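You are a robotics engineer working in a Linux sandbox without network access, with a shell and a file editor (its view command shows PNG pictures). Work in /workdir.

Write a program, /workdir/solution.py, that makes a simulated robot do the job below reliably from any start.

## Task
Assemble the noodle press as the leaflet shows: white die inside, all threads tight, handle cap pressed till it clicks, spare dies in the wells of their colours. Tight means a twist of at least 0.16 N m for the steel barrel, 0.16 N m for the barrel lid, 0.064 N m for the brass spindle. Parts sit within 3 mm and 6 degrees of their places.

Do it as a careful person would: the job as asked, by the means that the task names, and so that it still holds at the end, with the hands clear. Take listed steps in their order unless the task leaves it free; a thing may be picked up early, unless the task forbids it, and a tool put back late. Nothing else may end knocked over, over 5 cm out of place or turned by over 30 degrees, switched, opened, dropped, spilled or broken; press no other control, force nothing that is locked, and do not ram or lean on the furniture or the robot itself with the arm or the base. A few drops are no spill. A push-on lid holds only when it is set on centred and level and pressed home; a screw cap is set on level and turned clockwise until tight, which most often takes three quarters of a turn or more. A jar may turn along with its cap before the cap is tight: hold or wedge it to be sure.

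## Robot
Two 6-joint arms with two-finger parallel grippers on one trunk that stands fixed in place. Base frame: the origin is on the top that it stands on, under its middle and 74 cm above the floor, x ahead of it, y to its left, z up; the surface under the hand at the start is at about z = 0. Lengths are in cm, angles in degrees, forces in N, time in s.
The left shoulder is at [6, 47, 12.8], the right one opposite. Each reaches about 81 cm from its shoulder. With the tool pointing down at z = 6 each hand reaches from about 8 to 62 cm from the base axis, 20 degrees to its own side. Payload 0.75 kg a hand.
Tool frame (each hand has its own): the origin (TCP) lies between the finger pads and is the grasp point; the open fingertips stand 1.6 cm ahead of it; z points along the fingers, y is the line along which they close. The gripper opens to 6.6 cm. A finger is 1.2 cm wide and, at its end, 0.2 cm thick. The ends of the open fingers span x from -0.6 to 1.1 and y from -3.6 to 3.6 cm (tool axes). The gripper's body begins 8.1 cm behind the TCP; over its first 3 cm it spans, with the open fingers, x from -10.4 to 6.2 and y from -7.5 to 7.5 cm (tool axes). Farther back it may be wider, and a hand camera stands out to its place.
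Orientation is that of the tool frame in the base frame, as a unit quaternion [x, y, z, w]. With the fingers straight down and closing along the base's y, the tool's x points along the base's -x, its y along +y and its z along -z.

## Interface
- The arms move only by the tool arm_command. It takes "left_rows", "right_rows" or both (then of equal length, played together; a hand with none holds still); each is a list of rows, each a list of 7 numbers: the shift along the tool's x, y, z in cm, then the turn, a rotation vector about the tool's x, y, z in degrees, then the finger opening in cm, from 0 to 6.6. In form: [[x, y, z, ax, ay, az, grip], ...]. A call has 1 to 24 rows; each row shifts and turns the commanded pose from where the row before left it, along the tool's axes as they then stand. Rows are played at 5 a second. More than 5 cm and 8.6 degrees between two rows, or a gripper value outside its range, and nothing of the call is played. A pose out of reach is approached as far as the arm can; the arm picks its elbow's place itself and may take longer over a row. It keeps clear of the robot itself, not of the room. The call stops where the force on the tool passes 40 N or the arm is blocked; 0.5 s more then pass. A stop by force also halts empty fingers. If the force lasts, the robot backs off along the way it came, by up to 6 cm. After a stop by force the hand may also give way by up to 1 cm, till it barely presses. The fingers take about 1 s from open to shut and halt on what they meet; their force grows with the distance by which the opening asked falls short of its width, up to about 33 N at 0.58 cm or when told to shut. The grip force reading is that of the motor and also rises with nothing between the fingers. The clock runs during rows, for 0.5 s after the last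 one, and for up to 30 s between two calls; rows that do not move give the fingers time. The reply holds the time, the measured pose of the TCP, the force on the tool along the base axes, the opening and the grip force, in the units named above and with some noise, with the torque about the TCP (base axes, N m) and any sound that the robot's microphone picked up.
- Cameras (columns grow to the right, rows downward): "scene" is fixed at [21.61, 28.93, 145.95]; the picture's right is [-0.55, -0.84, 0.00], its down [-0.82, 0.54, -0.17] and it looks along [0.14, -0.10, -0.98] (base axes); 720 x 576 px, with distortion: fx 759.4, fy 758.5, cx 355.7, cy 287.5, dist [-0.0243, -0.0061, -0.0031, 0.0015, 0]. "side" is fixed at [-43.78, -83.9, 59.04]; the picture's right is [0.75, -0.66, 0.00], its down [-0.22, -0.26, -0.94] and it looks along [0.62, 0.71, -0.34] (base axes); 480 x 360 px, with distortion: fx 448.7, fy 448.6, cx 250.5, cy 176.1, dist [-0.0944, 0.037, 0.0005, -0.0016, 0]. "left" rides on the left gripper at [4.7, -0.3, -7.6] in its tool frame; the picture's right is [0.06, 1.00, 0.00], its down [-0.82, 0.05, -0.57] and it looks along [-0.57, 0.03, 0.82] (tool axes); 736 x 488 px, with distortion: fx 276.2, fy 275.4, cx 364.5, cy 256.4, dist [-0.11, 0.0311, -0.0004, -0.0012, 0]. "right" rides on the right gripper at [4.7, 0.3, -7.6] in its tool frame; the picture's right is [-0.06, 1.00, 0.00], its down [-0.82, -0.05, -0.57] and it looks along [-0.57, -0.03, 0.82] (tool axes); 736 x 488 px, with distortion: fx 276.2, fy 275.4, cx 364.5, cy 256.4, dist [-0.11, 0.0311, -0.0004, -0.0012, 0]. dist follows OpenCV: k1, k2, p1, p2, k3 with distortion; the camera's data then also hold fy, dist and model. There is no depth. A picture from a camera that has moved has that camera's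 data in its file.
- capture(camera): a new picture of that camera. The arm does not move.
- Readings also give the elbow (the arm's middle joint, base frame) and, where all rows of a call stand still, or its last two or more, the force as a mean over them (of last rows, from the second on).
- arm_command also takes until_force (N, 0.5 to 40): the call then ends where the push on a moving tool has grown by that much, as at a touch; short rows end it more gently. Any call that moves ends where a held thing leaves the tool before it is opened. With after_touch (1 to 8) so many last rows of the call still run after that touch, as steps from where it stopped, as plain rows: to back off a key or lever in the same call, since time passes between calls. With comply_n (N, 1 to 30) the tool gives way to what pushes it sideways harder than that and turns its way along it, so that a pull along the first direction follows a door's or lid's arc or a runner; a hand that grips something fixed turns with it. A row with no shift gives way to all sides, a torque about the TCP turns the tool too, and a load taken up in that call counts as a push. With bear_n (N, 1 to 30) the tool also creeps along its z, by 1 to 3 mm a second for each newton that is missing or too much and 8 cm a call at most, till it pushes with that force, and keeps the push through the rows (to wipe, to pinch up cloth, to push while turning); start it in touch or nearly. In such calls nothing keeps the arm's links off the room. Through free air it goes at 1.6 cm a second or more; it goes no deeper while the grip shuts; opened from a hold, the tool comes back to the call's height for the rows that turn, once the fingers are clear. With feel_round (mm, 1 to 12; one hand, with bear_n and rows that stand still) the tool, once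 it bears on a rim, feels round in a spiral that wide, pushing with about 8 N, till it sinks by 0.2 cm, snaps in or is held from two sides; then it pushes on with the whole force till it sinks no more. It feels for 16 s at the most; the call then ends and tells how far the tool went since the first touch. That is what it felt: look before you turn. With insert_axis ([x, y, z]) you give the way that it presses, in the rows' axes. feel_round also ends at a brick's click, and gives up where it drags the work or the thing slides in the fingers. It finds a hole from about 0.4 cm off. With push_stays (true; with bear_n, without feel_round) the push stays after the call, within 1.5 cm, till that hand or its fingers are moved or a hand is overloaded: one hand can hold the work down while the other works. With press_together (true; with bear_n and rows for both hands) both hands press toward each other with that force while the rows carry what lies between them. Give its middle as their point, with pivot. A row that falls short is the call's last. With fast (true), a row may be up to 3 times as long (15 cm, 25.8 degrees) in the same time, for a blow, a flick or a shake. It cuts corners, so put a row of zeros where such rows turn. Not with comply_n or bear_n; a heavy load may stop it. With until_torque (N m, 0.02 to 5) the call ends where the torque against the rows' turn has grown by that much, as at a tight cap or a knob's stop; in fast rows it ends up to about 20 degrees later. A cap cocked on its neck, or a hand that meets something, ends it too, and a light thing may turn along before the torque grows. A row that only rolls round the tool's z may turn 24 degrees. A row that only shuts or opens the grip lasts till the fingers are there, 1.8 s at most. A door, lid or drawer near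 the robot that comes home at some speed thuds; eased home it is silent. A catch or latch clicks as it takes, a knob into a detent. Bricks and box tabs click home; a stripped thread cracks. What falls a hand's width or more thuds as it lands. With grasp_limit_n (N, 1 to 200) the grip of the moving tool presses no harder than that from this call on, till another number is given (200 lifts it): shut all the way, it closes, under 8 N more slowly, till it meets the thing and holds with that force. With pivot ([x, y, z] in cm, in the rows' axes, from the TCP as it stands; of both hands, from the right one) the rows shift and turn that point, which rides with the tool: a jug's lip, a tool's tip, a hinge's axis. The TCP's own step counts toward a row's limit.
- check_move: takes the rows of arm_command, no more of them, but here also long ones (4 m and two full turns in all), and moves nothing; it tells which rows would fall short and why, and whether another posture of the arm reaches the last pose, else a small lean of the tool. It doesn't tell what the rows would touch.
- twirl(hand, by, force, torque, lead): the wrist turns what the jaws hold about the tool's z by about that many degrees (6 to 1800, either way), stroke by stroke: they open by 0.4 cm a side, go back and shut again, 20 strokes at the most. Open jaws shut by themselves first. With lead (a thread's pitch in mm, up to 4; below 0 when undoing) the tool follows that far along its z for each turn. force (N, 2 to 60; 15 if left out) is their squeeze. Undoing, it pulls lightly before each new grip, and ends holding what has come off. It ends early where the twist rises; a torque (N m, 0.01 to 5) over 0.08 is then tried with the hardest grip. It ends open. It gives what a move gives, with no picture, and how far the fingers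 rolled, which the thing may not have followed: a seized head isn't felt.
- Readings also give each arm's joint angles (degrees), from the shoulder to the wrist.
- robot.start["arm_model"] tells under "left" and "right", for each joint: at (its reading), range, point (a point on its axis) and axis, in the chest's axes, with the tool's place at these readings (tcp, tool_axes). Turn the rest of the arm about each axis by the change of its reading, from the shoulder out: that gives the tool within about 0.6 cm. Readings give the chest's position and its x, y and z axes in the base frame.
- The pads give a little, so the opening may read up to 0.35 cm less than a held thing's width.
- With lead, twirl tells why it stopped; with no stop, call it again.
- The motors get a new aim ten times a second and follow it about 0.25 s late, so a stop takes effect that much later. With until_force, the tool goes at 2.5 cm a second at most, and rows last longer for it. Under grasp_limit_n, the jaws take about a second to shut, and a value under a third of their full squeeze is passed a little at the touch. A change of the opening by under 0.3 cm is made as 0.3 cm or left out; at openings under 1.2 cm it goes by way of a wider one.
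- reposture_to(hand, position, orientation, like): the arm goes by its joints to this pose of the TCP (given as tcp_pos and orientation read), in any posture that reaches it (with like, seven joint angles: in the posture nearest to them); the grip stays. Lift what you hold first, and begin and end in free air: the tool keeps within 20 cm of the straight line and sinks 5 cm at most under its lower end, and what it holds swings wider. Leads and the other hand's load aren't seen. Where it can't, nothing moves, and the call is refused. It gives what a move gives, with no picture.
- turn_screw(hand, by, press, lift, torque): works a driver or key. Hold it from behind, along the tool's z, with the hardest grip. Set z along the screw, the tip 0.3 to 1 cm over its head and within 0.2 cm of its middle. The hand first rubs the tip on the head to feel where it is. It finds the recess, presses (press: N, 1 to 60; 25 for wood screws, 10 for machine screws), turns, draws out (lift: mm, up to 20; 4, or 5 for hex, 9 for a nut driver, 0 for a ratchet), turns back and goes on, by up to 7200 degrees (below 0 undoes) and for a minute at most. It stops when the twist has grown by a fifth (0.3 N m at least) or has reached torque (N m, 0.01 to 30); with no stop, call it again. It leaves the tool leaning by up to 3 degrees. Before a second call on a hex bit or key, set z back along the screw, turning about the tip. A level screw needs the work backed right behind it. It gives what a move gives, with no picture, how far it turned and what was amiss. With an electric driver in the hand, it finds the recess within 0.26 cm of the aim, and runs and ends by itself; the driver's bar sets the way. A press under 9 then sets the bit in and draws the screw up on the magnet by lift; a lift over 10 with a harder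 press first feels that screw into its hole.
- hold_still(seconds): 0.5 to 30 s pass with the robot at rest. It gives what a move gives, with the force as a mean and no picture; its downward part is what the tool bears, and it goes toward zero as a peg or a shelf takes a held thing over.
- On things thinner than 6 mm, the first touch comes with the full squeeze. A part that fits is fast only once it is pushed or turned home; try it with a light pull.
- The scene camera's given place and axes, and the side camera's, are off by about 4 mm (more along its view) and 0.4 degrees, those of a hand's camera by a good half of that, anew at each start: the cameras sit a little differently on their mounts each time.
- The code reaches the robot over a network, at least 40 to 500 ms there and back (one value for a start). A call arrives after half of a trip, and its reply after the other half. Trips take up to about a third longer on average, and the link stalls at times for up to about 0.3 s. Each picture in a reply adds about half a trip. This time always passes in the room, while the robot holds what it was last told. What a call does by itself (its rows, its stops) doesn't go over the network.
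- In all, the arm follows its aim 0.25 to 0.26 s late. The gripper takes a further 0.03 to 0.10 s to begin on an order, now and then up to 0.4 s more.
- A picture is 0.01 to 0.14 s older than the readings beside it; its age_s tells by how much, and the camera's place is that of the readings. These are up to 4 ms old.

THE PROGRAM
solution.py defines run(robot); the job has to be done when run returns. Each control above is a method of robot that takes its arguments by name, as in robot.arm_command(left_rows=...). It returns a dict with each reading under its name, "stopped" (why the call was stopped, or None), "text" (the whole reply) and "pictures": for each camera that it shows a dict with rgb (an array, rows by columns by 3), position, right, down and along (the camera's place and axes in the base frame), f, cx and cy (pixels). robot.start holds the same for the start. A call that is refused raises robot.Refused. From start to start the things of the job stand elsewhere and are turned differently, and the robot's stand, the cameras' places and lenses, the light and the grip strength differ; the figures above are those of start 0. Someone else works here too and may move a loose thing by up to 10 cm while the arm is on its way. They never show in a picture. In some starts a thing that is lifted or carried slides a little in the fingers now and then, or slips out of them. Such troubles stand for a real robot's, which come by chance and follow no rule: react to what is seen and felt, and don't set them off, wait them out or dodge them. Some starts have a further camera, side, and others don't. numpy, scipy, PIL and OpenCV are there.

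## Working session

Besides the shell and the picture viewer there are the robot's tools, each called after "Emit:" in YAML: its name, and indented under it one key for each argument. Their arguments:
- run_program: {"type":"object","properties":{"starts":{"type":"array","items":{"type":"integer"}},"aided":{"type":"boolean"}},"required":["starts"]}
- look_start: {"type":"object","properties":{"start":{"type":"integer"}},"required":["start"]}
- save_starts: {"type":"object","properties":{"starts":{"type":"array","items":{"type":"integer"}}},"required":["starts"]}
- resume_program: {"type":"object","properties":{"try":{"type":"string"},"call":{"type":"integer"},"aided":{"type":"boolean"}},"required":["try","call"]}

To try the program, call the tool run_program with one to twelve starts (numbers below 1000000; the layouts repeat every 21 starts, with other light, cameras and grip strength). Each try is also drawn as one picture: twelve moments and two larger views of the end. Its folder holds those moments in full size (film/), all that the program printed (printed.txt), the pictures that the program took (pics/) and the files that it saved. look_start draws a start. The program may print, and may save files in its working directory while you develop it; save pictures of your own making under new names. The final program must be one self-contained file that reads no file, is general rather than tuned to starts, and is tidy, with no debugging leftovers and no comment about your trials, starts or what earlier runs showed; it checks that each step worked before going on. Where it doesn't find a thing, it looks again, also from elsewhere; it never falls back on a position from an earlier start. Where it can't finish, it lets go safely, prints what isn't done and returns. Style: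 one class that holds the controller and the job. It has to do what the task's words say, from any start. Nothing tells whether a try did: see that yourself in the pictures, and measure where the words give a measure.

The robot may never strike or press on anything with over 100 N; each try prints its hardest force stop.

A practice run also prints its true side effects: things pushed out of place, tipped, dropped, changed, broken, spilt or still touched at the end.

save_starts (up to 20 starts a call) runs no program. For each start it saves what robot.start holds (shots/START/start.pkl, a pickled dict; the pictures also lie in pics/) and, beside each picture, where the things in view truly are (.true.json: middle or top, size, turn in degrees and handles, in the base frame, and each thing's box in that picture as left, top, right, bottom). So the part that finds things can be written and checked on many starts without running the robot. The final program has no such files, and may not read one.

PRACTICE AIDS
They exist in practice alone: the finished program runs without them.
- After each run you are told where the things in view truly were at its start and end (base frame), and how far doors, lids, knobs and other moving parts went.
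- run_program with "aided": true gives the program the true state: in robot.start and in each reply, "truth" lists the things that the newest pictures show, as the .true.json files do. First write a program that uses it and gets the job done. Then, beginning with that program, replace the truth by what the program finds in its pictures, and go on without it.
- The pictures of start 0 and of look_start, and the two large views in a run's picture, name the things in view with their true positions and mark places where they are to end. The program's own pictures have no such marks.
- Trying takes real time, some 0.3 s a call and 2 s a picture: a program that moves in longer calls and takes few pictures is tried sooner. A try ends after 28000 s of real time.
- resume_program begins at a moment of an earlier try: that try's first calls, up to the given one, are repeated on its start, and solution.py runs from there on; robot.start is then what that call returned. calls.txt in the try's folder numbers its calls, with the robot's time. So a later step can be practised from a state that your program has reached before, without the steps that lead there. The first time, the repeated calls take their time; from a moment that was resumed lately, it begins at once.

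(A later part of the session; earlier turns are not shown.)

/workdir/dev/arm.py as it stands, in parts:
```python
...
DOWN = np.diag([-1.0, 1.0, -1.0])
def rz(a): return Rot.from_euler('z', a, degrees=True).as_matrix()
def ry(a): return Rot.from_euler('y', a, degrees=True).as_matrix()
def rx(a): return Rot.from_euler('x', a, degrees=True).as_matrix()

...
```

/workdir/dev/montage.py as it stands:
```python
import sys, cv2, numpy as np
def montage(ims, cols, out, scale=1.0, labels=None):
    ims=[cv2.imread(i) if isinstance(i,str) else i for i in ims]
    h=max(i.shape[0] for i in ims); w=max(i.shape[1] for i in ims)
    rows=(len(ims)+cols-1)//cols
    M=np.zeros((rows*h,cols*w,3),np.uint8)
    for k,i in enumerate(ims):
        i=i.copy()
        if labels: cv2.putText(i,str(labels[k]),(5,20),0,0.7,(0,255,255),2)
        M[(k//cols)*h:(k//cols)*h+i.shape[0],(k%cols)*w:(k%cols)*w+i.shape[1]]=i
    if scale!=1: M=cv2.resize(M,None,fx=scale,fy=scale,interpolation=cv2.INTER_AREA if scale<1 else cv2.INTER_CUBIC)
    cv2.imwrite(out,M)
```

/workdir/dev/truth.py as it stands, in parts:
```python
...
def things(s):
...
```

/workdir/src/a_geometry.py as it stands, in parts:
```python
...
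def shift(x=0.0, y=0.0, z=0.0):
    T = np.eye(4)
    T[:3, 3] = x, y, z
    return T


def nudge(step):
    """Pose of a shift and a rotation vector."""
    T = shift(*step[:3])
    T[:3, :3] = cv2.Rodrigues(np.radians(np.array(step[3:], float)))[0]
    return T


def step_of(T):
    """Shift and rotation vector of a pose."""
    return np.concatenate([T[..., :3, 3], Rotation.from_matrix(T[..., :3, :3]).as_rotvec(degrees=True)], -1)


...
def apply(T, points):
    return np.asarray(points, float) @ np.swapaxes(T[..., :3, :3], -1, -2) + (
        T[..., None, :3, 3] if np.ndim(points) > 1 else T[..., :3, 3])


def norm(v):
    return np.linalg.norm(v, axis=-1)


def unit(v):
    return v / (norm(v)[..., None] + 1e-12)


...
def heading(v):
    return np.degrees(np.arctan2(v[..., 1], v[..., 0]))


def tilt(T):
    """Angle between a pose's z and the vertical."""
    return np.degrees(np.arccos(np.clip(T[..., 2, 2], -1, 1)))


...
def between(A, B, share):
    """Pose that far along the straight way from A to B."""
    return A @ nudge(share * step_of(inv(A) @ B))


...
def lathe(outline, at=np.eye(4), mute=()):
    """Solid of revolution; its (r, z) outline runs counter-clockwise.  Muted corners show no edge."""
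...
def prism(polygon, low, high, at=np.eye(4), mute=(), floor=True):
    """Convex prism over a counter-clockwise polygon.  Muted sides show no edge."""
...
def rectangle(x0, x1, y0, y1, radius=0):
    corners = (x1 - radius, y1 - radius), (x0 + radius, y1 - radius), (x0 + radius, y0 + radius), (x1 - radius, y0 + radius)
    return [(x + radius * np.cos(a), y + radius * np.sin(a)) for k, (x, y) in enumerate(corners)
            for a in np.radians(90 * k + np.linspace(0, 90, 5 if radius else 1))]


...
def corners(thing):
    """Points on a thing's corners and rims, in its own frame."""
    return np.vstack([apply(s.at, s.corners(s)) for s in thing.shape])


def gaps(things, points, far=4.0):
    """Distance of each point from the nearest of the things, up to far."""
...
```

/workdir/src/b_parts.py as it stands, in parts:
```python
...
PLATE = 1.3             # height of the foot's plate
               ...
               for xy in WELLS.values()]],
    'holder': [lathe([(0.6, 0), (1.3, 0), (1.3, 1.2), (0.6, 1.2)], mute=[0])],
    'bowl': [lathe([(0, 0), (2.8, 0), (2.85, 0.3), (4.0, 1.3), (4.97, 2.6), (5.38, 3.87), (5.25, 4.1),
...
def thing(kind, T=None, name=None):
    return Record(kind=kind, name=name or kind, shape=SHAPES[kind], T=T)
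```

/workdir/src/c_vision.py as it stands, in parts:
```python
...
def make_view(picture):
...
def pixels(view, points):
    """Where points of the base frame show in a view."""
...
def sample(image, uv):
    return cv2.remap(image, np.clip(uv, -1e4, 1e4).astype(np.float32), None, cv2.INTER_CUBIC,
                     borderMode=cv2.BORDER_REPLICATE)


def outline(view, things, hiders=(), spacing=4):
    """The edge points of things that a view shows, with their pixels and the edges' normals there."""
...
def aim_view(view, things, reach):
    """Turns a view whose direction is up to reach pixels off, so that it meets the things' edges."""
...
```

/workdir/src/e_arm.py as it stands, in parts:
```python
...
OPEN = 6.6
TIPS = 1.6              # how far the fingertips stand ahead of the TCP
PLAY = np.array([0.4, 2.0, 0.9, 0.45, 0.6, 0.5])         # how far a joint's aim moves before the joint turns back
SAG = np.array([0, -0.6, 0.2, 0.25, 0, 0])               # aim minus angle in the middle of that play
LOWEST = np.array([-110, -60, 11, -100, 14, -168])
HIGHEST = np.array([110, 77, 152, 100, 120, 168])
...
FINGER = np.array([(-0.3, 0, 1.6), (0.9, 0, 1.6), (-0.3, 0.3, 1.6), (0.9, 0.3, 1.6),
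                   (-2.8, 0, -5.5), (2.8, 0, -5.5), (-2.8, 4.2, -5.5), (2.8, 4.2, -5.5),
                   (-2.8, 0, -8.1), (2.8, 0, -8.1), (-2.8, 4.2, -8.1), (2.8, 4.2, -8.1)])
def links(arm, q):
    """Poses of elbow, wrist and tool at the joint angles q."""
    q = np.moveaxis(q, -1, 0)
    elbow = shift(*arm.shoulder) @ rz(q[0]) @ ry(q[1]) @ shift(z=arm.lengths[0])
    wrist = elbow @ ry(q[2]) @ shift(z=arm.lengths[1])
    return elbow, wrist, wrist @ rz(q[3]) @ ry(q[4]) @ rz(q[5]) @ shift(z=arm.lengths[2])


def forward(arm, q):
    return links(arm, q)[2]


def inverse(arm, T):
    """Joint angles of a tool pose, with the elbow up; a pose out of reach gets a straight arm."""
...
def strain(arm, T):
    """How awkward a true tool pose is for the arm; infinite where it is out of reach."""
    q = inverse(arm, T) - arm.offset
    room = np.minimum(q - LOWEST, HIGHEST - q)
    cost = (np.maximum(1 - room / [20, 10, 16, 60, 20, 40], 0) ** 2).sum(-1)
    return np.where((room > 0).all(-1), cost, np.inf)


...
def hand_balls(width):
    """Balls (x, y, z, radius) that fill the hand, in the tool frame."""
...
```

View /workdir/out/m.png

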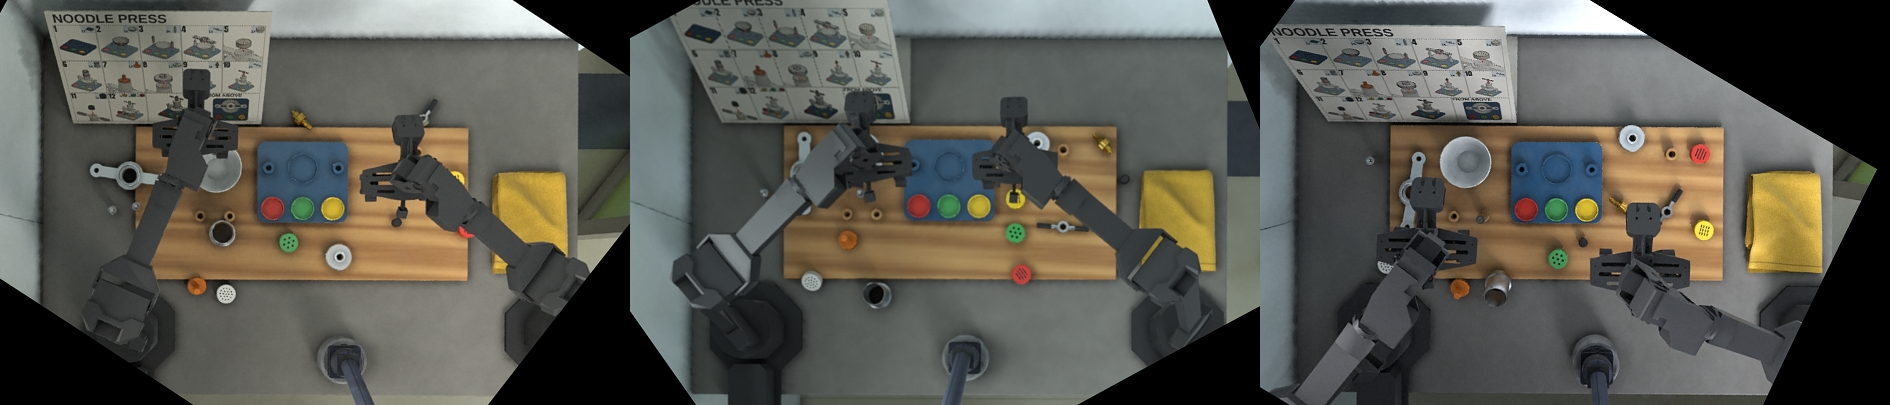

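```bash
cd /workdir/src && python3 - <<'E'
s=open('b_parts.py').read()
s=s.replace("[lathe([(0.6, 0), (1.3, 0), (1.3, 1.2), (0.6, 1.2)], mute=[0])]","[lathe([(0.6, 0), (1.25, 0), (1.25, 2.2), (0.6, 2.2)], mute=[0])]")
s+='''

def fixture(name, *solids):
    return Record(kind=name, name=name, shape=list(solids), T=np.eye(4))


ROOM = [fixture('table', prism(rectangle(-40, 90, -70, 70), -20, 0)),
        fixture('walls', prism(rectangle(-40, 90, 61, 90), 0, 90), prism(rectangle(71, 90, -70, 70), 0, 90)),
        fixture('leaflet', prism([(51.8, 0), (72, 0), (72, 27.8)], -61, -17, rx(90))),
        fixture('towel', prism(rectangle(19, 43, -51, -35.5), 0, 3)),
        fixture('post', lathe([(0, 0), (6, 0), (6, 4), (3.5, 10), (3.5, 90), (0, 90)]))]
'''
open('b_parts.py','w').write(s)
s=open('e_arm.py').read()
s=s.replace('''PLAY = np.array([0.4, 2.0, 0.9, 0.45, 0.6, 0.5])         # how far a joint's aim moves before the joint turns back
SAG = np.array([0, -0.6, 0.2, 0.25, 0, 0])               # aim minus angle in the middle of that play
''','')
s+='''

def trail(arm, q, side):
    """How far the joints' aims lead their angles; side runs from -1 to 1 with the way each joint last turned."""
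    load = 43 * np.sin(np.radians(q[1])) + 30 * np.sin(np.radians(q[1] + q[2]))
    sag = np.array([0, 0.5 - 0.023 * load, 0.2, 0.25, 0, 0])
    friction = np.array([0.16, 0.35 + 0.011 * load, 0.4, 0.2, 0.3, 0.25])
    return sag + side * friction


def joint_line(a, b):
    return np.linspace(a, b, int(np.abs((b - a) * [1, 1, 1, 0.5, 0.5, 0.3]).max() / 1.2) + 2)


def straight_line(arm, A, B):
    step = step_of(inv(A) @ B)
    count = int(max(norm(step[:3]) / 0.5, norm(step[3:]) / 2)) + 2
    return inverse(arm, np.array([A @ nudge(share * step) for share in np.linspace(0, 1, count)]))
'''
open('e_arm.py','w').write(s)
E
cat > f_control.py <<'E'


class Failure(Exception):
    """A step did not come out as it should."""


class NoodlePress:
    """The controller of both arms, and the job."""

    def __init__(self, robot):
        self.robot = robot
        self.left, self.right = self.arms = [self.make_arm(side) for side in ('left', 'right')]
        self.foot = self.board = None
        self.things = []
        self.sights = []
        self.unseen = [fixture('unseen', prism(rectangle(10, 70, -40, 58), 0, 8.5))]

    # ------------------------------------------------------------ readings

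    def make_arm(self, side):
        start = self.robot.start
        model = start['arm_model'][side]
        joints = np.array([*(model['point'][k] for k in (1, 3, 5)), model['tcp']])
        arm = Record(side=side, shoulder=np.round(joints[0] + start['chest position'], 1),
                     lengths=norm(np.diff(joints, axis=0)), offset=np.zeros(6), remount=np.zeros(6),
                     side_of_play=np.zeros(6), bias=np.zeros(6), grip=OPEN, held=None, hold=None)
        self.read(arm, start)
        arm.aim = forward(arm, arm.q)
        arm.mount = inv(arm.aim) @ make_view(start['pictures'][side]).T
        arm.base = fixture('base', lathe([(0, 0), (11, 0), (11, 2.5), (6.5, 4), (6.5, 16), (0, 16)],
                                         shift(*arm.shoulder[:2])))
        return arm

    @staticmethod
    def read(arm, reply):
        T = shift(*reply[arm.side + '_tcp_pos'])
        T[:3, :3] = Rotation.from_quat(reply[arm.side + '_orientation']).as_matrix()
        arm.q, arm.width = inverse(arm, T), reply[arm.side + '_width']
        arm.force, arm.torque = np.array(reply[arm.side + '_force']), np.array(reply[arm.side + '_torque'])

    @staticmethod
    def tool(arm):
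        """The true pose of an arm's tool."""
        return forward(arm, arm.q + arm.offset)

    def call(self, arm, control, **arguments):
        reply = getattr(self.robot, control)(**arguments)
        for each in self.arms:
            self.read(each, reply)
        if arm.held:
            arm.held.T = self.tool(arm) @ arm.hold
        return reply

    # ------------------------------------------------------------ moving

    def send(self, arm, aims, **options):
        """Plays commanded poses, one a row; tells why the arm stopped, if it did."""
        rows, T = [], arm.aim
        for aim in aims:
            step = step_of(inv(T) @ aim)
            count = int(max(norm(step[:3]) / 4.8, norm(step[3:]) / 8.3)) + 1
            for A in [between(T, aim, (k + 1) / count) for k in range(count)]:
                rows.append([*map(float, step_of(inv(T) @ A).round(6)), float(arm.grip)])
                T = A
        for k in range(0, len(rows), 24):
            reply = self.call(arm, 'arm_command', **{arm.side + '_rows': rows[k:k + 24]}, **options)
            if reply['stopped']:
                self.relax(arm)
                return reply['stopped']
        arm.aim = T
        return None

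    @staticmethod
    def relax(arm):
        """After a stop, the arm is aimed at where it stands."""
        arm.aim = forward(arm, arm.q)
        arm.side_of_play, arm.bias = np.zeros(6), np.zeros(6)

    def follow(self, arm, path, pace=2.6, rest=0, free=True, **options):
        """Runs along true joint angles at pace cm a row, leading each joint by its sag and friction."""
        steps = step_of(inv(forward(arm, path[:-1])) @ forward(arm, path[1:]))
        way = np.r_[0, np.cumsum(np.maximum(norm(steps[:, :3]), norm(steps[:, 3:]) / 2.8) + 1e-9)]
        count = int(way[-1] / pace) + 1
        shares = np.ones(count) if count < 3 else np.r_[0.5, np.ones(count - 1), 0.5]
        marks = way[-1] * np.cumsum(shares) / shares.sum()
        aims, last = [], arm.q
        for q in np.stack([np.interp(marks, way, angles) for angles in path.T], 1) - arm.offset:
            arm.side_of_play = np.clip(arm.side_of_play + (q - last) / 0.12, -1, 1)
            aims.append(forward(arm, q + trail(arm, q, arm.side_of_play) + arm.bias))
            last = q
        stop = self.send(arm, aims + rest * aims[-1:], **options)
        if free and not stop:
            lead = trail(arm, arm.q, arm.side_of_play)
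            arm.bias += 0.8 * (inverse(arm, arm.aim) - arm.q - lead - arm.bias)
            if norm((forward(arm, arm.q + arm.bias) - forward(arm, arm.q))[:3, 3]) > 2:
                arm.bias, arm.aim = np.zeros(6), forward(arm, arm.q + lead)
        return stop

    def slide(self, arm, T, pace=1.0, **options):
        """Moves the tool straight to T."""
        return self.follow(arm, straight_line(arm, self.tool(arm), T), pace, **options)

    def settle(self, arm, T, within=0.05, tries=6):
        """Brings the tool to T in free air, closely in all but height."""
        for _ in range(tries):
            now = self.tool(arm)
            miss = (T - now)[:3, 3]
            if norm(miss[:2]) < within and abs(miss[2]) < 0.4 and norm(step_of(inv(now) @ T)[3:]) < 0.7:
                return
            if self.slide(arm, shift(z=-miss[2]) @ T if abs(miss[2]) < 0.4 else T, rest=1):
                raise Failure('the arm was stopped')

    def set_grip(self, arm, width, **options):
        arm.grip = float(np.clip(width, 0, OPEN))
        self.send(arm, [arm.aim] * 2, **options)

    # ------------------------------------------------------------ keeping clear

    def obstacles(self, arm, *but):
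        other = self.right if arm is self.left else self.left
        elbow, wrist, tool = links(other, other.q + other.offset)
        fore = lathe([(0, 0), (5, 0), (5, other.lengths[1]), (0, other.lengths[1])], wrist @ shift(z=-other.lengths[1]))
        hand = lathe([(0, -22), (11, -22), (11, -6), (5, 2), (0, 2)], tool)
        return [*ROOM, *self.unseen, arm.base, other.base, fixture('other arm', fore, hand),
                *(t for t in self.things if t.T is not None and not any(t is b for b in (arm.held, *but)))]

    @staticmethod
    def clearance(arm, q, width, obstacles, load=None):
        """For each set of true joint angles, the room round hand, forearm and the points of a load."""
        elbow, wrist, tool = links(arm, q)
        balls = hand_balls(width)
        if load is not None:
            balls = np.vstack([balls, np.c_[load, np.zeros(len(load))]])
        fore = np.linspace(elbow[:, :3, 3], wrist[:, :3, 3], 6, axis=1)
        points = np.concatenate([apply(tool, balls[:, :3]), fore], 1)
        return (gaps(obstacles, points, 7) - np.r_[balls[:, 3], np.full(6, 4.5)]).min(1)

    @staticmethod
    def raised(arm, T, height, reach):
        """T at that height, drawn in toward the shoulder till the wrist is within reach of it."""
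        T = shift(z=max(height - T[2, 3], 0)) @ T
        way = T[:3, 3] - arm.lengths[2] * T[:3, 2] - arm.shoulder
        beyond = norm(way[:2]) - np.sqrt(max(reach ** 2 - way[2] ** 2, 400))
        return shift(*-max(beyond, 0) * unit(way[:2])) @ T

    def route(self, arm, goal):
        """The lowest way to goal that keeps clear, as true joint angles."""
        start, obstacles = self.tool(arm), self.obstacles(arm)
        load = apply(arm.hold, corners(arm.held)) if arm.held else None
        width = max(arm.width, arm.grip)
        ends = self.clearance(arm, inverse(arm, np.array([start, goal])), width, obstacles, load)
        best = -np.inf, None
        for height, reach in [(0, 60), *product((6, 9, 12, 16, 20, 24, 28), (59.5, 52, 44))]:
            stops = inverse(arm, np.array([start, self.raised(arm, start, height, reach),
                                           self.raised(arm, goal, height, reach), goal]))
            path = np.vstack([joint_line(a, b) for a, b in zip(stops, stops[1:])])
            if height and not np.isfinite(strain(arm, forward(arm, stops[1:3]))).all():
                continue
            tips = forward(arm, path)[:, :3, 3]
            need = np.minimum(1.8, np.minimum(*(room - 0.15 + 0.3 * norm(tips - end)
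                                                for room, end in zip(ends, tips[[0, -1]]))))
            spare = (self.clearance(arm, path, width, obstacles, load) - need).min()
            if spare >= 0:
                return path
            if spare > best[0]:
                best = spare, path
        if best[0] < -1:
            raise Failure('there is no clear way for the %s arm' % arm.side)
        return best[1]

    def travel(self, arm, goal, rest=0):
        if not np.isfinite(strain(arm, goal)):
            raise Failure('a pose is out of reach of the %s arm' % arm.side)
        if self.follow(arm, self.route(arm, goal), rest=rest):
            raise Failure('the %s arm was stopped on its way' % arm.side)

    def park(self, arm):
        way = -np.sign(arm.shoulder[1]) * 14
        self.travel(arm, shift(*arm.shoulder[:2], 20) @ rz(way) @ shift(23) @ DOWN)

    # ------------------------------------------------------------ looking

    @staticmethod
    def camera(arm, q):
        """The true pose of a hand's camera at the read joint angles q."""
        return forward(arm, q + arm.offset) @ arm.mount @ nudge(arm.remount)

    def look(self, arm):
        """A view from a hand's camera, with the fingers masked."""
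        view = make_view(self.robot.capture(camera=arm.side)['pictures'][arm.side])
        view.q = arm.q = inverse(arm, view.T @ inv(arm.mount))
        view.T, view.arm = self.camera(arm, view.q), arm
        for side in (-1, 1):
            points = (FINGER[:8] + [0, arm.width / 2, 0]) * [1, side, 1]
            points = np.vstack([np.linspace(a, b, 12) for a, b in product(points[:4], points[4:])])
            uv = pixels(view, apply(self.tool(arm), points))
            cv2.fillConvexPoly(view.free, cv2.convexHull(np.clip(uv, -2000, 2000).astype(np.int32)), 0)
        view.free = cv2.erode(view.free, np.ones((7, 7), np.uint8))
        return view

    def outlooks(self, arm, target, distances, leans=(0, 15, 30, 45)):
        """Tool poses in reach and in free air whose camera has target in the open part of its picture."""
        turns = np.array([rz(a) @ ry(lean) @ rz(b) @ DOWN for lean in leans
                          for a in range(0, 360, 30 if lean else 360) for b in range(0, 360, 30)])
        poses = np.vstack([shift(*target) @ turns @ shift(*-apply(arm.mount, d * unit(np.array([0, -0.42, 1]))))
                           for d in distances])
        poses = poses[strain(arm, poses) < 0.8]
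        if len(poses):
            poses = poses[self.clearance(arm, inverse(arm, poses), OPEN, self.obstacles(arm)) > 2]
        return poses

    def find_foot(self):
        """The foot is the largest blue patch in the scene; its wells lie to one side of its middle."""
        view = make_view(self.robot.capture(camera='scene')['pictures']['scene'])
        grid = np.stack(np.meshgrid(np.arange(10, 70, 0.2), np.arange(-40, 50, 0.2), [2.5], indexing='ij'), -1)[:, :, 0]
        red, green, blue = sample(view.image, pixels(view, grid)).transpose(2, 0, 1)
        mask = cv2.morphologyEx(np.uint8((blue > 1.3 * red + 4) & (blue > green)), cv2.MORPH_OPEN, np.ones((3, 3)))
        patches = cv2.findContours(mask, cv2.RETR_EXTERNAL, cv2.CHAIN_APPROX_SIMPLE)[0]
        if not patches:
            return None
        plate = cv2.fillConvexPoly(np.zeros_like(mask), cv2.convexHull(max(patches, key=cv2.contourArea)), 1)
        wells = cv2.erode(plate & (1 - mask), np.ones((7, 7))) > 0
        if plate.sum() * 0.2 ** 2 < 220 or not wells.any():
            return None
        middle = grid[plate > 0].mean(0)
        T = shift(*middle[:2], 1.2) @ rz(heading(middle - grid[wells].mean(0))) @ shift(2.9)
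        found = fit([thing('foot', T)], [view], T, [2, 2, 0.01, 0.01, 0.01, 10], blurs=(6, 4, 2.5, 1.5, 1))
        return thing('foot', found.motion @ T)

    def sight_foot(self, arm):
        """Looks at the foot and adds what that tells about the arm to the calibration."""
        view = self.look(arm)
        if sum(s.arm is arm for s in self.sights) < 3:
            aim_view(view, [self.foot], 70)
        found = fit([self.foot], [view], view.T, [1.5, 1.5, 1.5, 4, 4, 4], blurs=(8, 5, 3, 2, 1.2, 0.8, 0.6))
        if found.score > 0.55 and found.count > 120:
            doubt = inv(found.information) + np.diag([0.03, 0.03, 0.03, 0.08, 0.08, 0.08]) ** 2
            self.sights.append(Record(arm=arm, q=view.q, weight=np.linalg.cholesky(inv(doubt)).T,
                                      seen=inv(view.T) @ found.motion @ self.foot.T))
            self.calibrate()

    def calibrate(self):
        """Fits the joints' offsets, the cameras' mounts and the foot's place to all sights of the foot."""
        spread = np.r_[np.tile([2, 1.5, 1.5, 4, 4, 4, 0.13, 0.13, 0.28, 0.15, 0.15, 0.15], 2), 2, 2, 0.1, 5]
        place = self.rough_foot

        def misfit(x):
            values = x * spread
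            for arm, own in zip(self.arms, values[:24].reshape(2, 12)):
                arm.offset, arm.remount = own[:6], own[6:]
            self.foot.T = place @ shift(*values[24:27]) @ rz(values[27])
            steps = step_of(np.array([inv(self.camera(s.arm, s.q)) @ self.foot.T @ inv(s.seen) for s in self.sights]))
            return np.r_[x, np.ravel([s.weight @ step for s, step in zip(self.sights, steps)])]
        self.fitted = least_squares(misfit, self.fitted, loss='soft_l1', f_scale=3, max_nfev=12).x
        misfit(self.fitted)

    def learn_arm(self, arm, wanted=9):
        """Looks at the foot from postures as unlike as they can be."""
        poses = self.outlooks(arm, apply(self.foot.T, [-3, 0, PLATE]), (21, 27))
        q = inverse(arm, poses) * [1.5, 1.5, 1, 1, 1, 0.4]
        distance = norm(q - q[strain(arm, poses).argmin()])
        chosen = [distance.argmin()]
        while len(chosen) < min(wanted + 4, len(poses)):
            chosen.append(distance.argmax())
            distance = np.minimum(distance, norm(q - q[chosen[-1]]))
        order, rest = chosen[:1], chosen[1:wanted]
        while rest:
            order.append(min(rest, key=lambda k: norm(q[k] - q[order[-1]])))
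            rest.remove(order[-1])
        for k in order + chosen[wanted:]:
            self.travel(arm, poses[k], rest=1)
            self.sight_foot(arm)
            if sum(s.arm is arm for s in self.sights) >= wanted:
                return
        if sum(s.arm is arm for s in self.sights) < 5:
            raise Failure('the %s camera does not make out the foot' % arm.side)

    def get_bearings(self):
        for arm in self.arms:
            self.park(arm)
        for _ in range(3):
            self.foot = self.foot or self.find_foot()
        if not self.foot:
            raise Failure('the foot is not in view')
        self.rough_foot, self.fitted = self.foot.T, np.zeros(28)
        self.things.append(self.foot)
E
cat > ../dev/hooks.py <<'E'


# ======== development hooks (not part of the final program)
import os as _os, pickle as _pickle, time as _time
np.set_printoptions(linewidth=200, suppress=True, precision=2)
def _plain(a): return Record(**{k: v for k, v in vars(a).items() if k not in ('base', 'held')})
class Dev(NoodlePress):
    def __init__(self, robot):
        _os.makedirs('obs', exist_ok=True)
        self.logf = open('log.txt', 'w'); self.moves = []; self.nview = 0; self.ncall = 0; self.tag = ''; self.now = 0; self.t0 = _time.time()
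        super().__init__(robot)
    def log(self, *a):
        print('[%d %.0fs]' % (self.ncall, self.now), *a, file=self.logf, flush=True)
    def call(self, arm, control, **kw):
        r = super().call(arm, control, **kw); self.ncall += 1; self.now = r['time']; self.reply = r
        if r['stopped'] or control != 'arm_command' or len(kw) > 1: self.log(control, {k: v for k, v in kw.items() if 'rows' not in k}, r['stopped'], '|', ' '.join(l for l in r['text'].split('\n') if not l.startswith(('left_', 'right_', 'chest', 'time'))))
        return r
    def follow(self, arm, path, *a, **kw):
        stop = super().follow(arm, path, *a, **kw)
        self.moves.append(dict(side=arm.side, call=self.ncall, goal=path[-1] - arm.offset, start=path[0] - arm.offset, q=arm.q, aim=inverse(arm, arm.aim), play=arm.side_of_play.copy(), bias=arm.bias.copy(), stop=stop, kw=kw, force=arm.force, held=arm.held and arm.held.name))
        return stop
    def look(self, arm):
        cap = self.robot.capture; got = {}
        def capture(camera):
            got['r'] = cap(camera=camera); return got['r']
        robot = self.robot; self.robot = Record(capture=capture)
        try: v = super().look(arm)
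        finally: self.robot = robot
        self.ncall += 1
        pic = dict(got['r']['pictures'][arm.side]); pic['rgb'] = cv2.imencode('.png', pic['rgb'])[1]
        _pickle.dump(dict(pic=pic, side=arm.side, T=v.T, q=v.q, width=arm.width, tool=self.tool(arm), tag=self.tag, call=self.ncall, held=arm.held and arm.held.name, hold=arm.hold,
                          free=cv2.imencode('.png', v.free)[1], things=[(t.name, t.kind, t.T) for t in self.things], truth=got['r'].get('truth')), open('obs/%03d.pkl' % self.nview, 'wb'))
        v.number = self.nview; self.nview += 1
        return v
    def dump(self):
        _pickle.dump(dict(moves=self.moves, arms=[_plain(a) for a in self.arms], foot=self.foot and self.foot.T,
                          sights=[(s.arm.side, s.q, s.weight, s.seen) for s in self.sights]), open('obs/end.pkl', 'wb'))
E
cat > ../dev/build.py <<'E'
"""build.py [dev-script]: joins src/*.py (and, for development, the hooks and a script) into solution.py"""
import sys, glob
src = ''.join(open(f).read() for f in sorted(glob.glob('/workdir/src/*.py')))
if len(sys.argv) > 1:
    src += open('/workdir/dev/hooks.py').read() + open(sys.argv[1]).read()
open('/workdir/solution.py', 'w').write(src)
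compile(src, 'solution.py', 'exec')
E
cat > ../dev/x1.py <<'E'
def run(robot):
    d = Dev(robot)
    try:
        d.get_bearings(); d.log('foot', step_of(d.foot.T))
        for arm in d.arms:
            d.tag = 'cal'; d.learn_arm(arm); d.log(arm.side, arm.offset, arm.remount, step_of(d.foot.T), len(d.sights))
            d.tag = 'survey'
            s = np.sign(arm.shoulder[1])
            spots = [(44, 18), (44, 40), (32, 44), (32, 22), (20, 22), (20, 40), (54, 8)] if s > 0 else [(22, 4), (22, -18), (34, -24), (34, -4), (46, -4), (46, -22)]
            for x, y in spots:
                P = d.outlooks(arm, (x, y, 1.2), (24,), (0, 15, 30))
                if not len(P): d.log('none', x, y); continue
                cost = strain(arm, P) + tilt(P @ DOWN) / 20 + np.abs(P[:, 1, 0]) + 0.002 * norm(inverse(arm, P) - arm.q)
                d.travel(arm, P[cost.argmin()], rest=1); d.look(arm)
            d.park(arm)
        d.tag = 'hand'
        if robot.start['left_tcp_pos'][0] < 100:
            L = shift(28, 12, 16) @ DOWN
            for k, (w, yaw) in enumerate(((6.6, 0), (6.6, -45), (6.6, -90), (2, -90), (2, 0), (4.2, 90))):
                d.travel(d.left, L @ rz(yaw)); d.set_grip(d.left, w)
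                if k == 0: d.travel(d.right, shift(25, -9, 20) @ rz(82) @ ry(-72) @ DOWN)
                d.log('hand', step_of(d.tool(d.left)), d.left.width)
                d.things.append(thing('cap', d.tool(d.left), 'lefttool')); d.look(d.right); d.things.pop(); d.look(d.left)
    finally:
        d.dump(); print('real', _time.time() - d.t0, 'robot', d.now, d.ncall)
E
cd /workdir && python3 dev/build.py dev/x1.py
```

```text
(no output)
```

Emit:
run_program:
  starts: [0]

```text
start 0: the program crashed; ended at 158 s after 77 calls; force stops 0; side effects: none; picture: runs/008_start0/film.png
truly, at the start (base frame, cm): noodle bowl middle [41.9, 27.8, 3.3], turned 162.0 degrees; steel pillar middle [33.2, 44.9, 4.7], turned 77.0 degrees; steel pillar middle [32.5, 50.2, 3.5], turned 60.0 degrees; press bridge middle [40.4, 47.0, 2.0], turned -100.0 degrees; white noodle die middle [14.3, 25.5, 0.8], turned -96.0 degrees; red noodle die middle [29.1, -27.7, 2.0], turned -178.0 degrees; green noodle die middle [25.7, 11.8, 2.0], turned 112.0 degrees; yellow noodle die middle [39.5, -24.6, 2.0], turned -168.0 degrees; orange piston middle [15.6, 32.0, 2.5], turned 9.0 degrees; cross handle middle [53.0, -17.9, 1.4], turned -34.0 degrees; steel barrel middle [27.7, 26.4, 4.1], turned -93.0 degrees; barrel lid middle [22.6, 0.7, 2.4], turned -26.0 degrees; brass spindle middle [53.0, 8.9, 1.4], turned -8.0 degrees; handle cap middle [30.3, -12.1, 2.0], turned 123.0 degrees; noodle press leaflet middle [61.9, 38.8, 13.3], turned -90.0 degrees; press foot middle [39.1, 8.8, 2.6], turned -90.0 degrees
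truly, at the end (base frame, cm): noodle bowl middle [41.9, 27.8, 3.3], turned 162.0 degrees; steel pillar middle [33.2, 44.9, 4.7], turned 77.0 degrees; steel pillar middle [32.5, 50.2, 3.5], turned 60.0 degrees; press bridge middle [40.4, 47.0, 2.0], turned -100.0 degrees; white noodle die middle [14.3, 25.5, 0.8], turned -96.0 degrees; red noodle die middle [29.1, -27.7, 2.0], turned -178.0 degrees; green noodle die middle [25.7, 11.8, 2.0], turned 112.0 degrees; yellow noodle die middle [39.5, -24.6, 2.0], turned -168.0 degrees; orange piston middle [15.6, 32.0, 2.5], turned 9.0 degrees; cross handle middle [53.0, -17.9, 1.4], turned -34.0 degrees; steel barrel middle [27.7, 26.4, 4.1], turned -93.0 degrees; barrel lid middle [22.6, 0.7, 2.4], turned -26.0 degrees; brass spindle middle [53.0, 8.9, 1.4], turned -8.0 degrees; handle cap middle [30.3, -12.1, 2.0], turned 123.0 degrees; pastry board middle [34.5, 8.8, 1.7], turned -90.0 degrees; press foot middle [39.1, 8.8, 2.6], turned -90.0 degrees
real 141.15964031219482 robot 158.0 76
Traceback (most recent call last):
  File "solution.py", line 893, in run
    if k == 0: d.travel(d.right, shift(25, -9, 20) @ rz(82) @ ry(-72) @ DOWN)
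               ~~~~~~~~^^^^^^^^^^^^^^^^^^^^^^^^^^^^^^^^^^^^^^^^^^^^^^^^^^^^^^
  File "solution.py", line 722, in travel
    raise Failure('a pose is out of reach of the %s arm' % arm.side)
<run_path>.Failure: a pose is out of reach of the right arm
```

```bash
cd /workdir && cat runs/008_start0/log.txt; cat > dev/off.py <<'E'
"""offline helpers: the sources plus loading of logged views"""
import glob, pickle, sys, time
exec(''.join(open(f).read() for f in sorted(glob.glob('/workdir/src/*.py'))))
sys.path.insert(0, '/workdir/dev')
from montage import montage
np.set_printoptions(linewidth=200, suppress=True, precision=2)
def rundir(run, start=None): return sorted(glob.glob('/workdir/runs/%03d_start%s' % (run, '*' if start is None else start)))[0]
def obs(d, k):
    o = pickle.load(open('%s/obs/%03d.pkl' % (d, k), 'rb')); o['pic']['rgb'] = cv2.imdecode(o['pic']['rgb'], 1)
    v = make_view(o['pic']); v.T = o['T']; v.free = cv2.imdecode(o['free'], 0); v.o = Record(**o); v.rgb = o['pic']['rgb']; v.number = k; v.q = o['q']
    return v
def allobs(d, tag=None):
    out = []
    for f in sorted(glob.glob(d + '/obs/[0-9][0-9][0-9].pkl')):
        if tag is None or pickle.load(open(f, 'rb'))['tag'].startswith(tag): out.append(obs(d, int(f[-7:-4])))
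    return out
def end(d): return pickle.load(open(d + '/obs/end.pkl', 'rb'))
def known(v, *names): return [thing(k, T, n) for n, k, T in v.o.things if T is not None and (not names or n in names or k in names)]
def draw(v, things=(), hiders=(), box=None, size=None, mask=True, gain=1.0, spacing=4):
    img = np.clip(v.rgb[:, :, ::-1] * gain, 0, 255).astype(np.uint8).copy()
    if mask: cv2.drawContours(img, cv2.findContours(1 - v.free, cv2.RETR_LIST, cv2.CHAIN_APPROX_SIMPLE)[0], -1, (255, 0, 255), 1)
    uv = outline(v, things, hiders, spacing)[1] if things else np.zeros((0, 2))
    A = np.eye(3)[:2]
    if size:
        if box is None: box = (*(uv.min(0) + uv.max(0)) / 2, np.ptp(uv, axis=0).max() * 0.65 + 6) if len(uv) else (368, 244, 368)
        z = size / 2 / box[2]; A = np.array([[z, 0, size / 2 - z * box[0]], [0, z, size / 2 - z * box[1]]])
        img = cv2.warpAffine(img, A, (size, size), flags=cv2.INTER_CUBIC)
    for u in uv @ A[:, :2].T + A[:, 2]: cv2.circle(img, tuple((u * 16).round().astype(int).tolist()), 13, (0, 255, 0), -1, cv2.LINE_AA, 4)
    return img
E
python3 - <<'E'
import sys; sys.path.insert(0,'/workdir/dev')
from off import *
d=rundir(8); E=end(d); arms={a.side:a for a in E['arms']}
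for side,q,w,seen in E['sights']:
    a=arms[side]; st=step_of(inv(NoodlePress.camera(a,q))@E['foot']@inv(seen)); print(side,q.round(),st,norm(w@st).round(1))
V=allobs(d); 
for v in V: v.T=NoodlePress.camera(arms[v.o.side],v.q)
montage([draw(v,[thing('foot',E['foot'])]) for v in V if v.o.tag=='survey'][:12],3,'/workdir/out/m.png',0.85)
E
```

```text
[2 6s] foot [42.4   8.08  1.2  -0.    0.   -0.07]
[24 58s] left [-0.24  0.03  0.04  1.15  0.86  0.53] [ 0.09  0.13  0.15 -0.18  0.03  0.01] [41.85  8.98  1.26 -0.    0.    0.22] 9
[61 132s] right [ 0.06 -0.52  0.72  0.52 -0.62 -0.99] [-0.05 -0.22  0.16  0.07 -0.03 -0.02] [41.71  8.84  1.27 -0.    0.    0.02] 18
left [-49.  44.  44.   1.  92. -49.] [ 0.02 -0.01  0.   -0.04 -0.05  0.  ] 0.6
left [ -80.   53.   40.   42.  100. -138.] [-0.05  0.02 -0.02  0.02  0.06  0.01] 1.3
left [-58.  54.  29.  12. 103. 154.] [ 0.01  0.    0.02 -0.02 -0.06 -0.08] 1.0
left [-16.  43.  60. -45.  89. 137.] [ 0.03  0.07 -0.05  0.02  0.02 -0.02] 2.0
left [-35.  -3. 121. -42.  26. 146.] [-0.01 -0.03 -0.01 -0.1   0.04 -0.03] 0.8
left [-40.  -5. 121. -37.  24. -43.] [-0.02 -0.02 -0.   -0.01  0.01  0.04] 0.7
left [ -18.   16.   96.  -52.   60. -145.] [-0.    0.04  0.01  0.05  0.03  0.04] 0.8
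left [ -71.    2.  116.   50.   36. -136.] [ 0.03 -0.08  0.   -0.05 -0.09  0.04] 1.9
left [-81.  24.  87.  47.  69. 141.] [ 0.06  0.04  0.05  0.13 -0.1  -0.05] 1.6
right [ 69.  44.  51. -22.  61.  46.] [0.   0.02 0.03 0.01 0.02 0.  ] 1.1
right [ 77.  28.  80. -46.  48. -78.] [-0.01  0.02  0.05  0.13  0.   -0.06] 1.4
right [  58.   20.   92.    4.   24. -154.] [-0.04  0.04  0.04  0.11  0.05 -0.03] 1.2
right [61. 19. 96. -2. 21. 33.] [-0.    0.05 -0.04  0.07  0.02  0.06] 1.5
right [ 41.  31.  75.  45.  51. 139.] [ 0.02  0.04  0.07  0.15 -0.05 -0.03] 1.6
right [ 35.  66.  13.  44.  94. 132.] [ 0.02  0.05  0.09  0.2  -0.05 -0.05] 1.9
right [ 47.  39.  54.  21.  67. -77.] [ 0.02 -0.08 -0.02 -0.16  0.01  0.05] 1.8
right [  34.   65.   18.   45.   93. -142.] [ 0.02  0.01 -0.05 -0.07 -0.08 -0.02] 1.9
right [  84.   61.   23.  -46.   90. -128.] [-0.01 -0.07 -0.09 -0.18  0.07  0.01] 2.1
```

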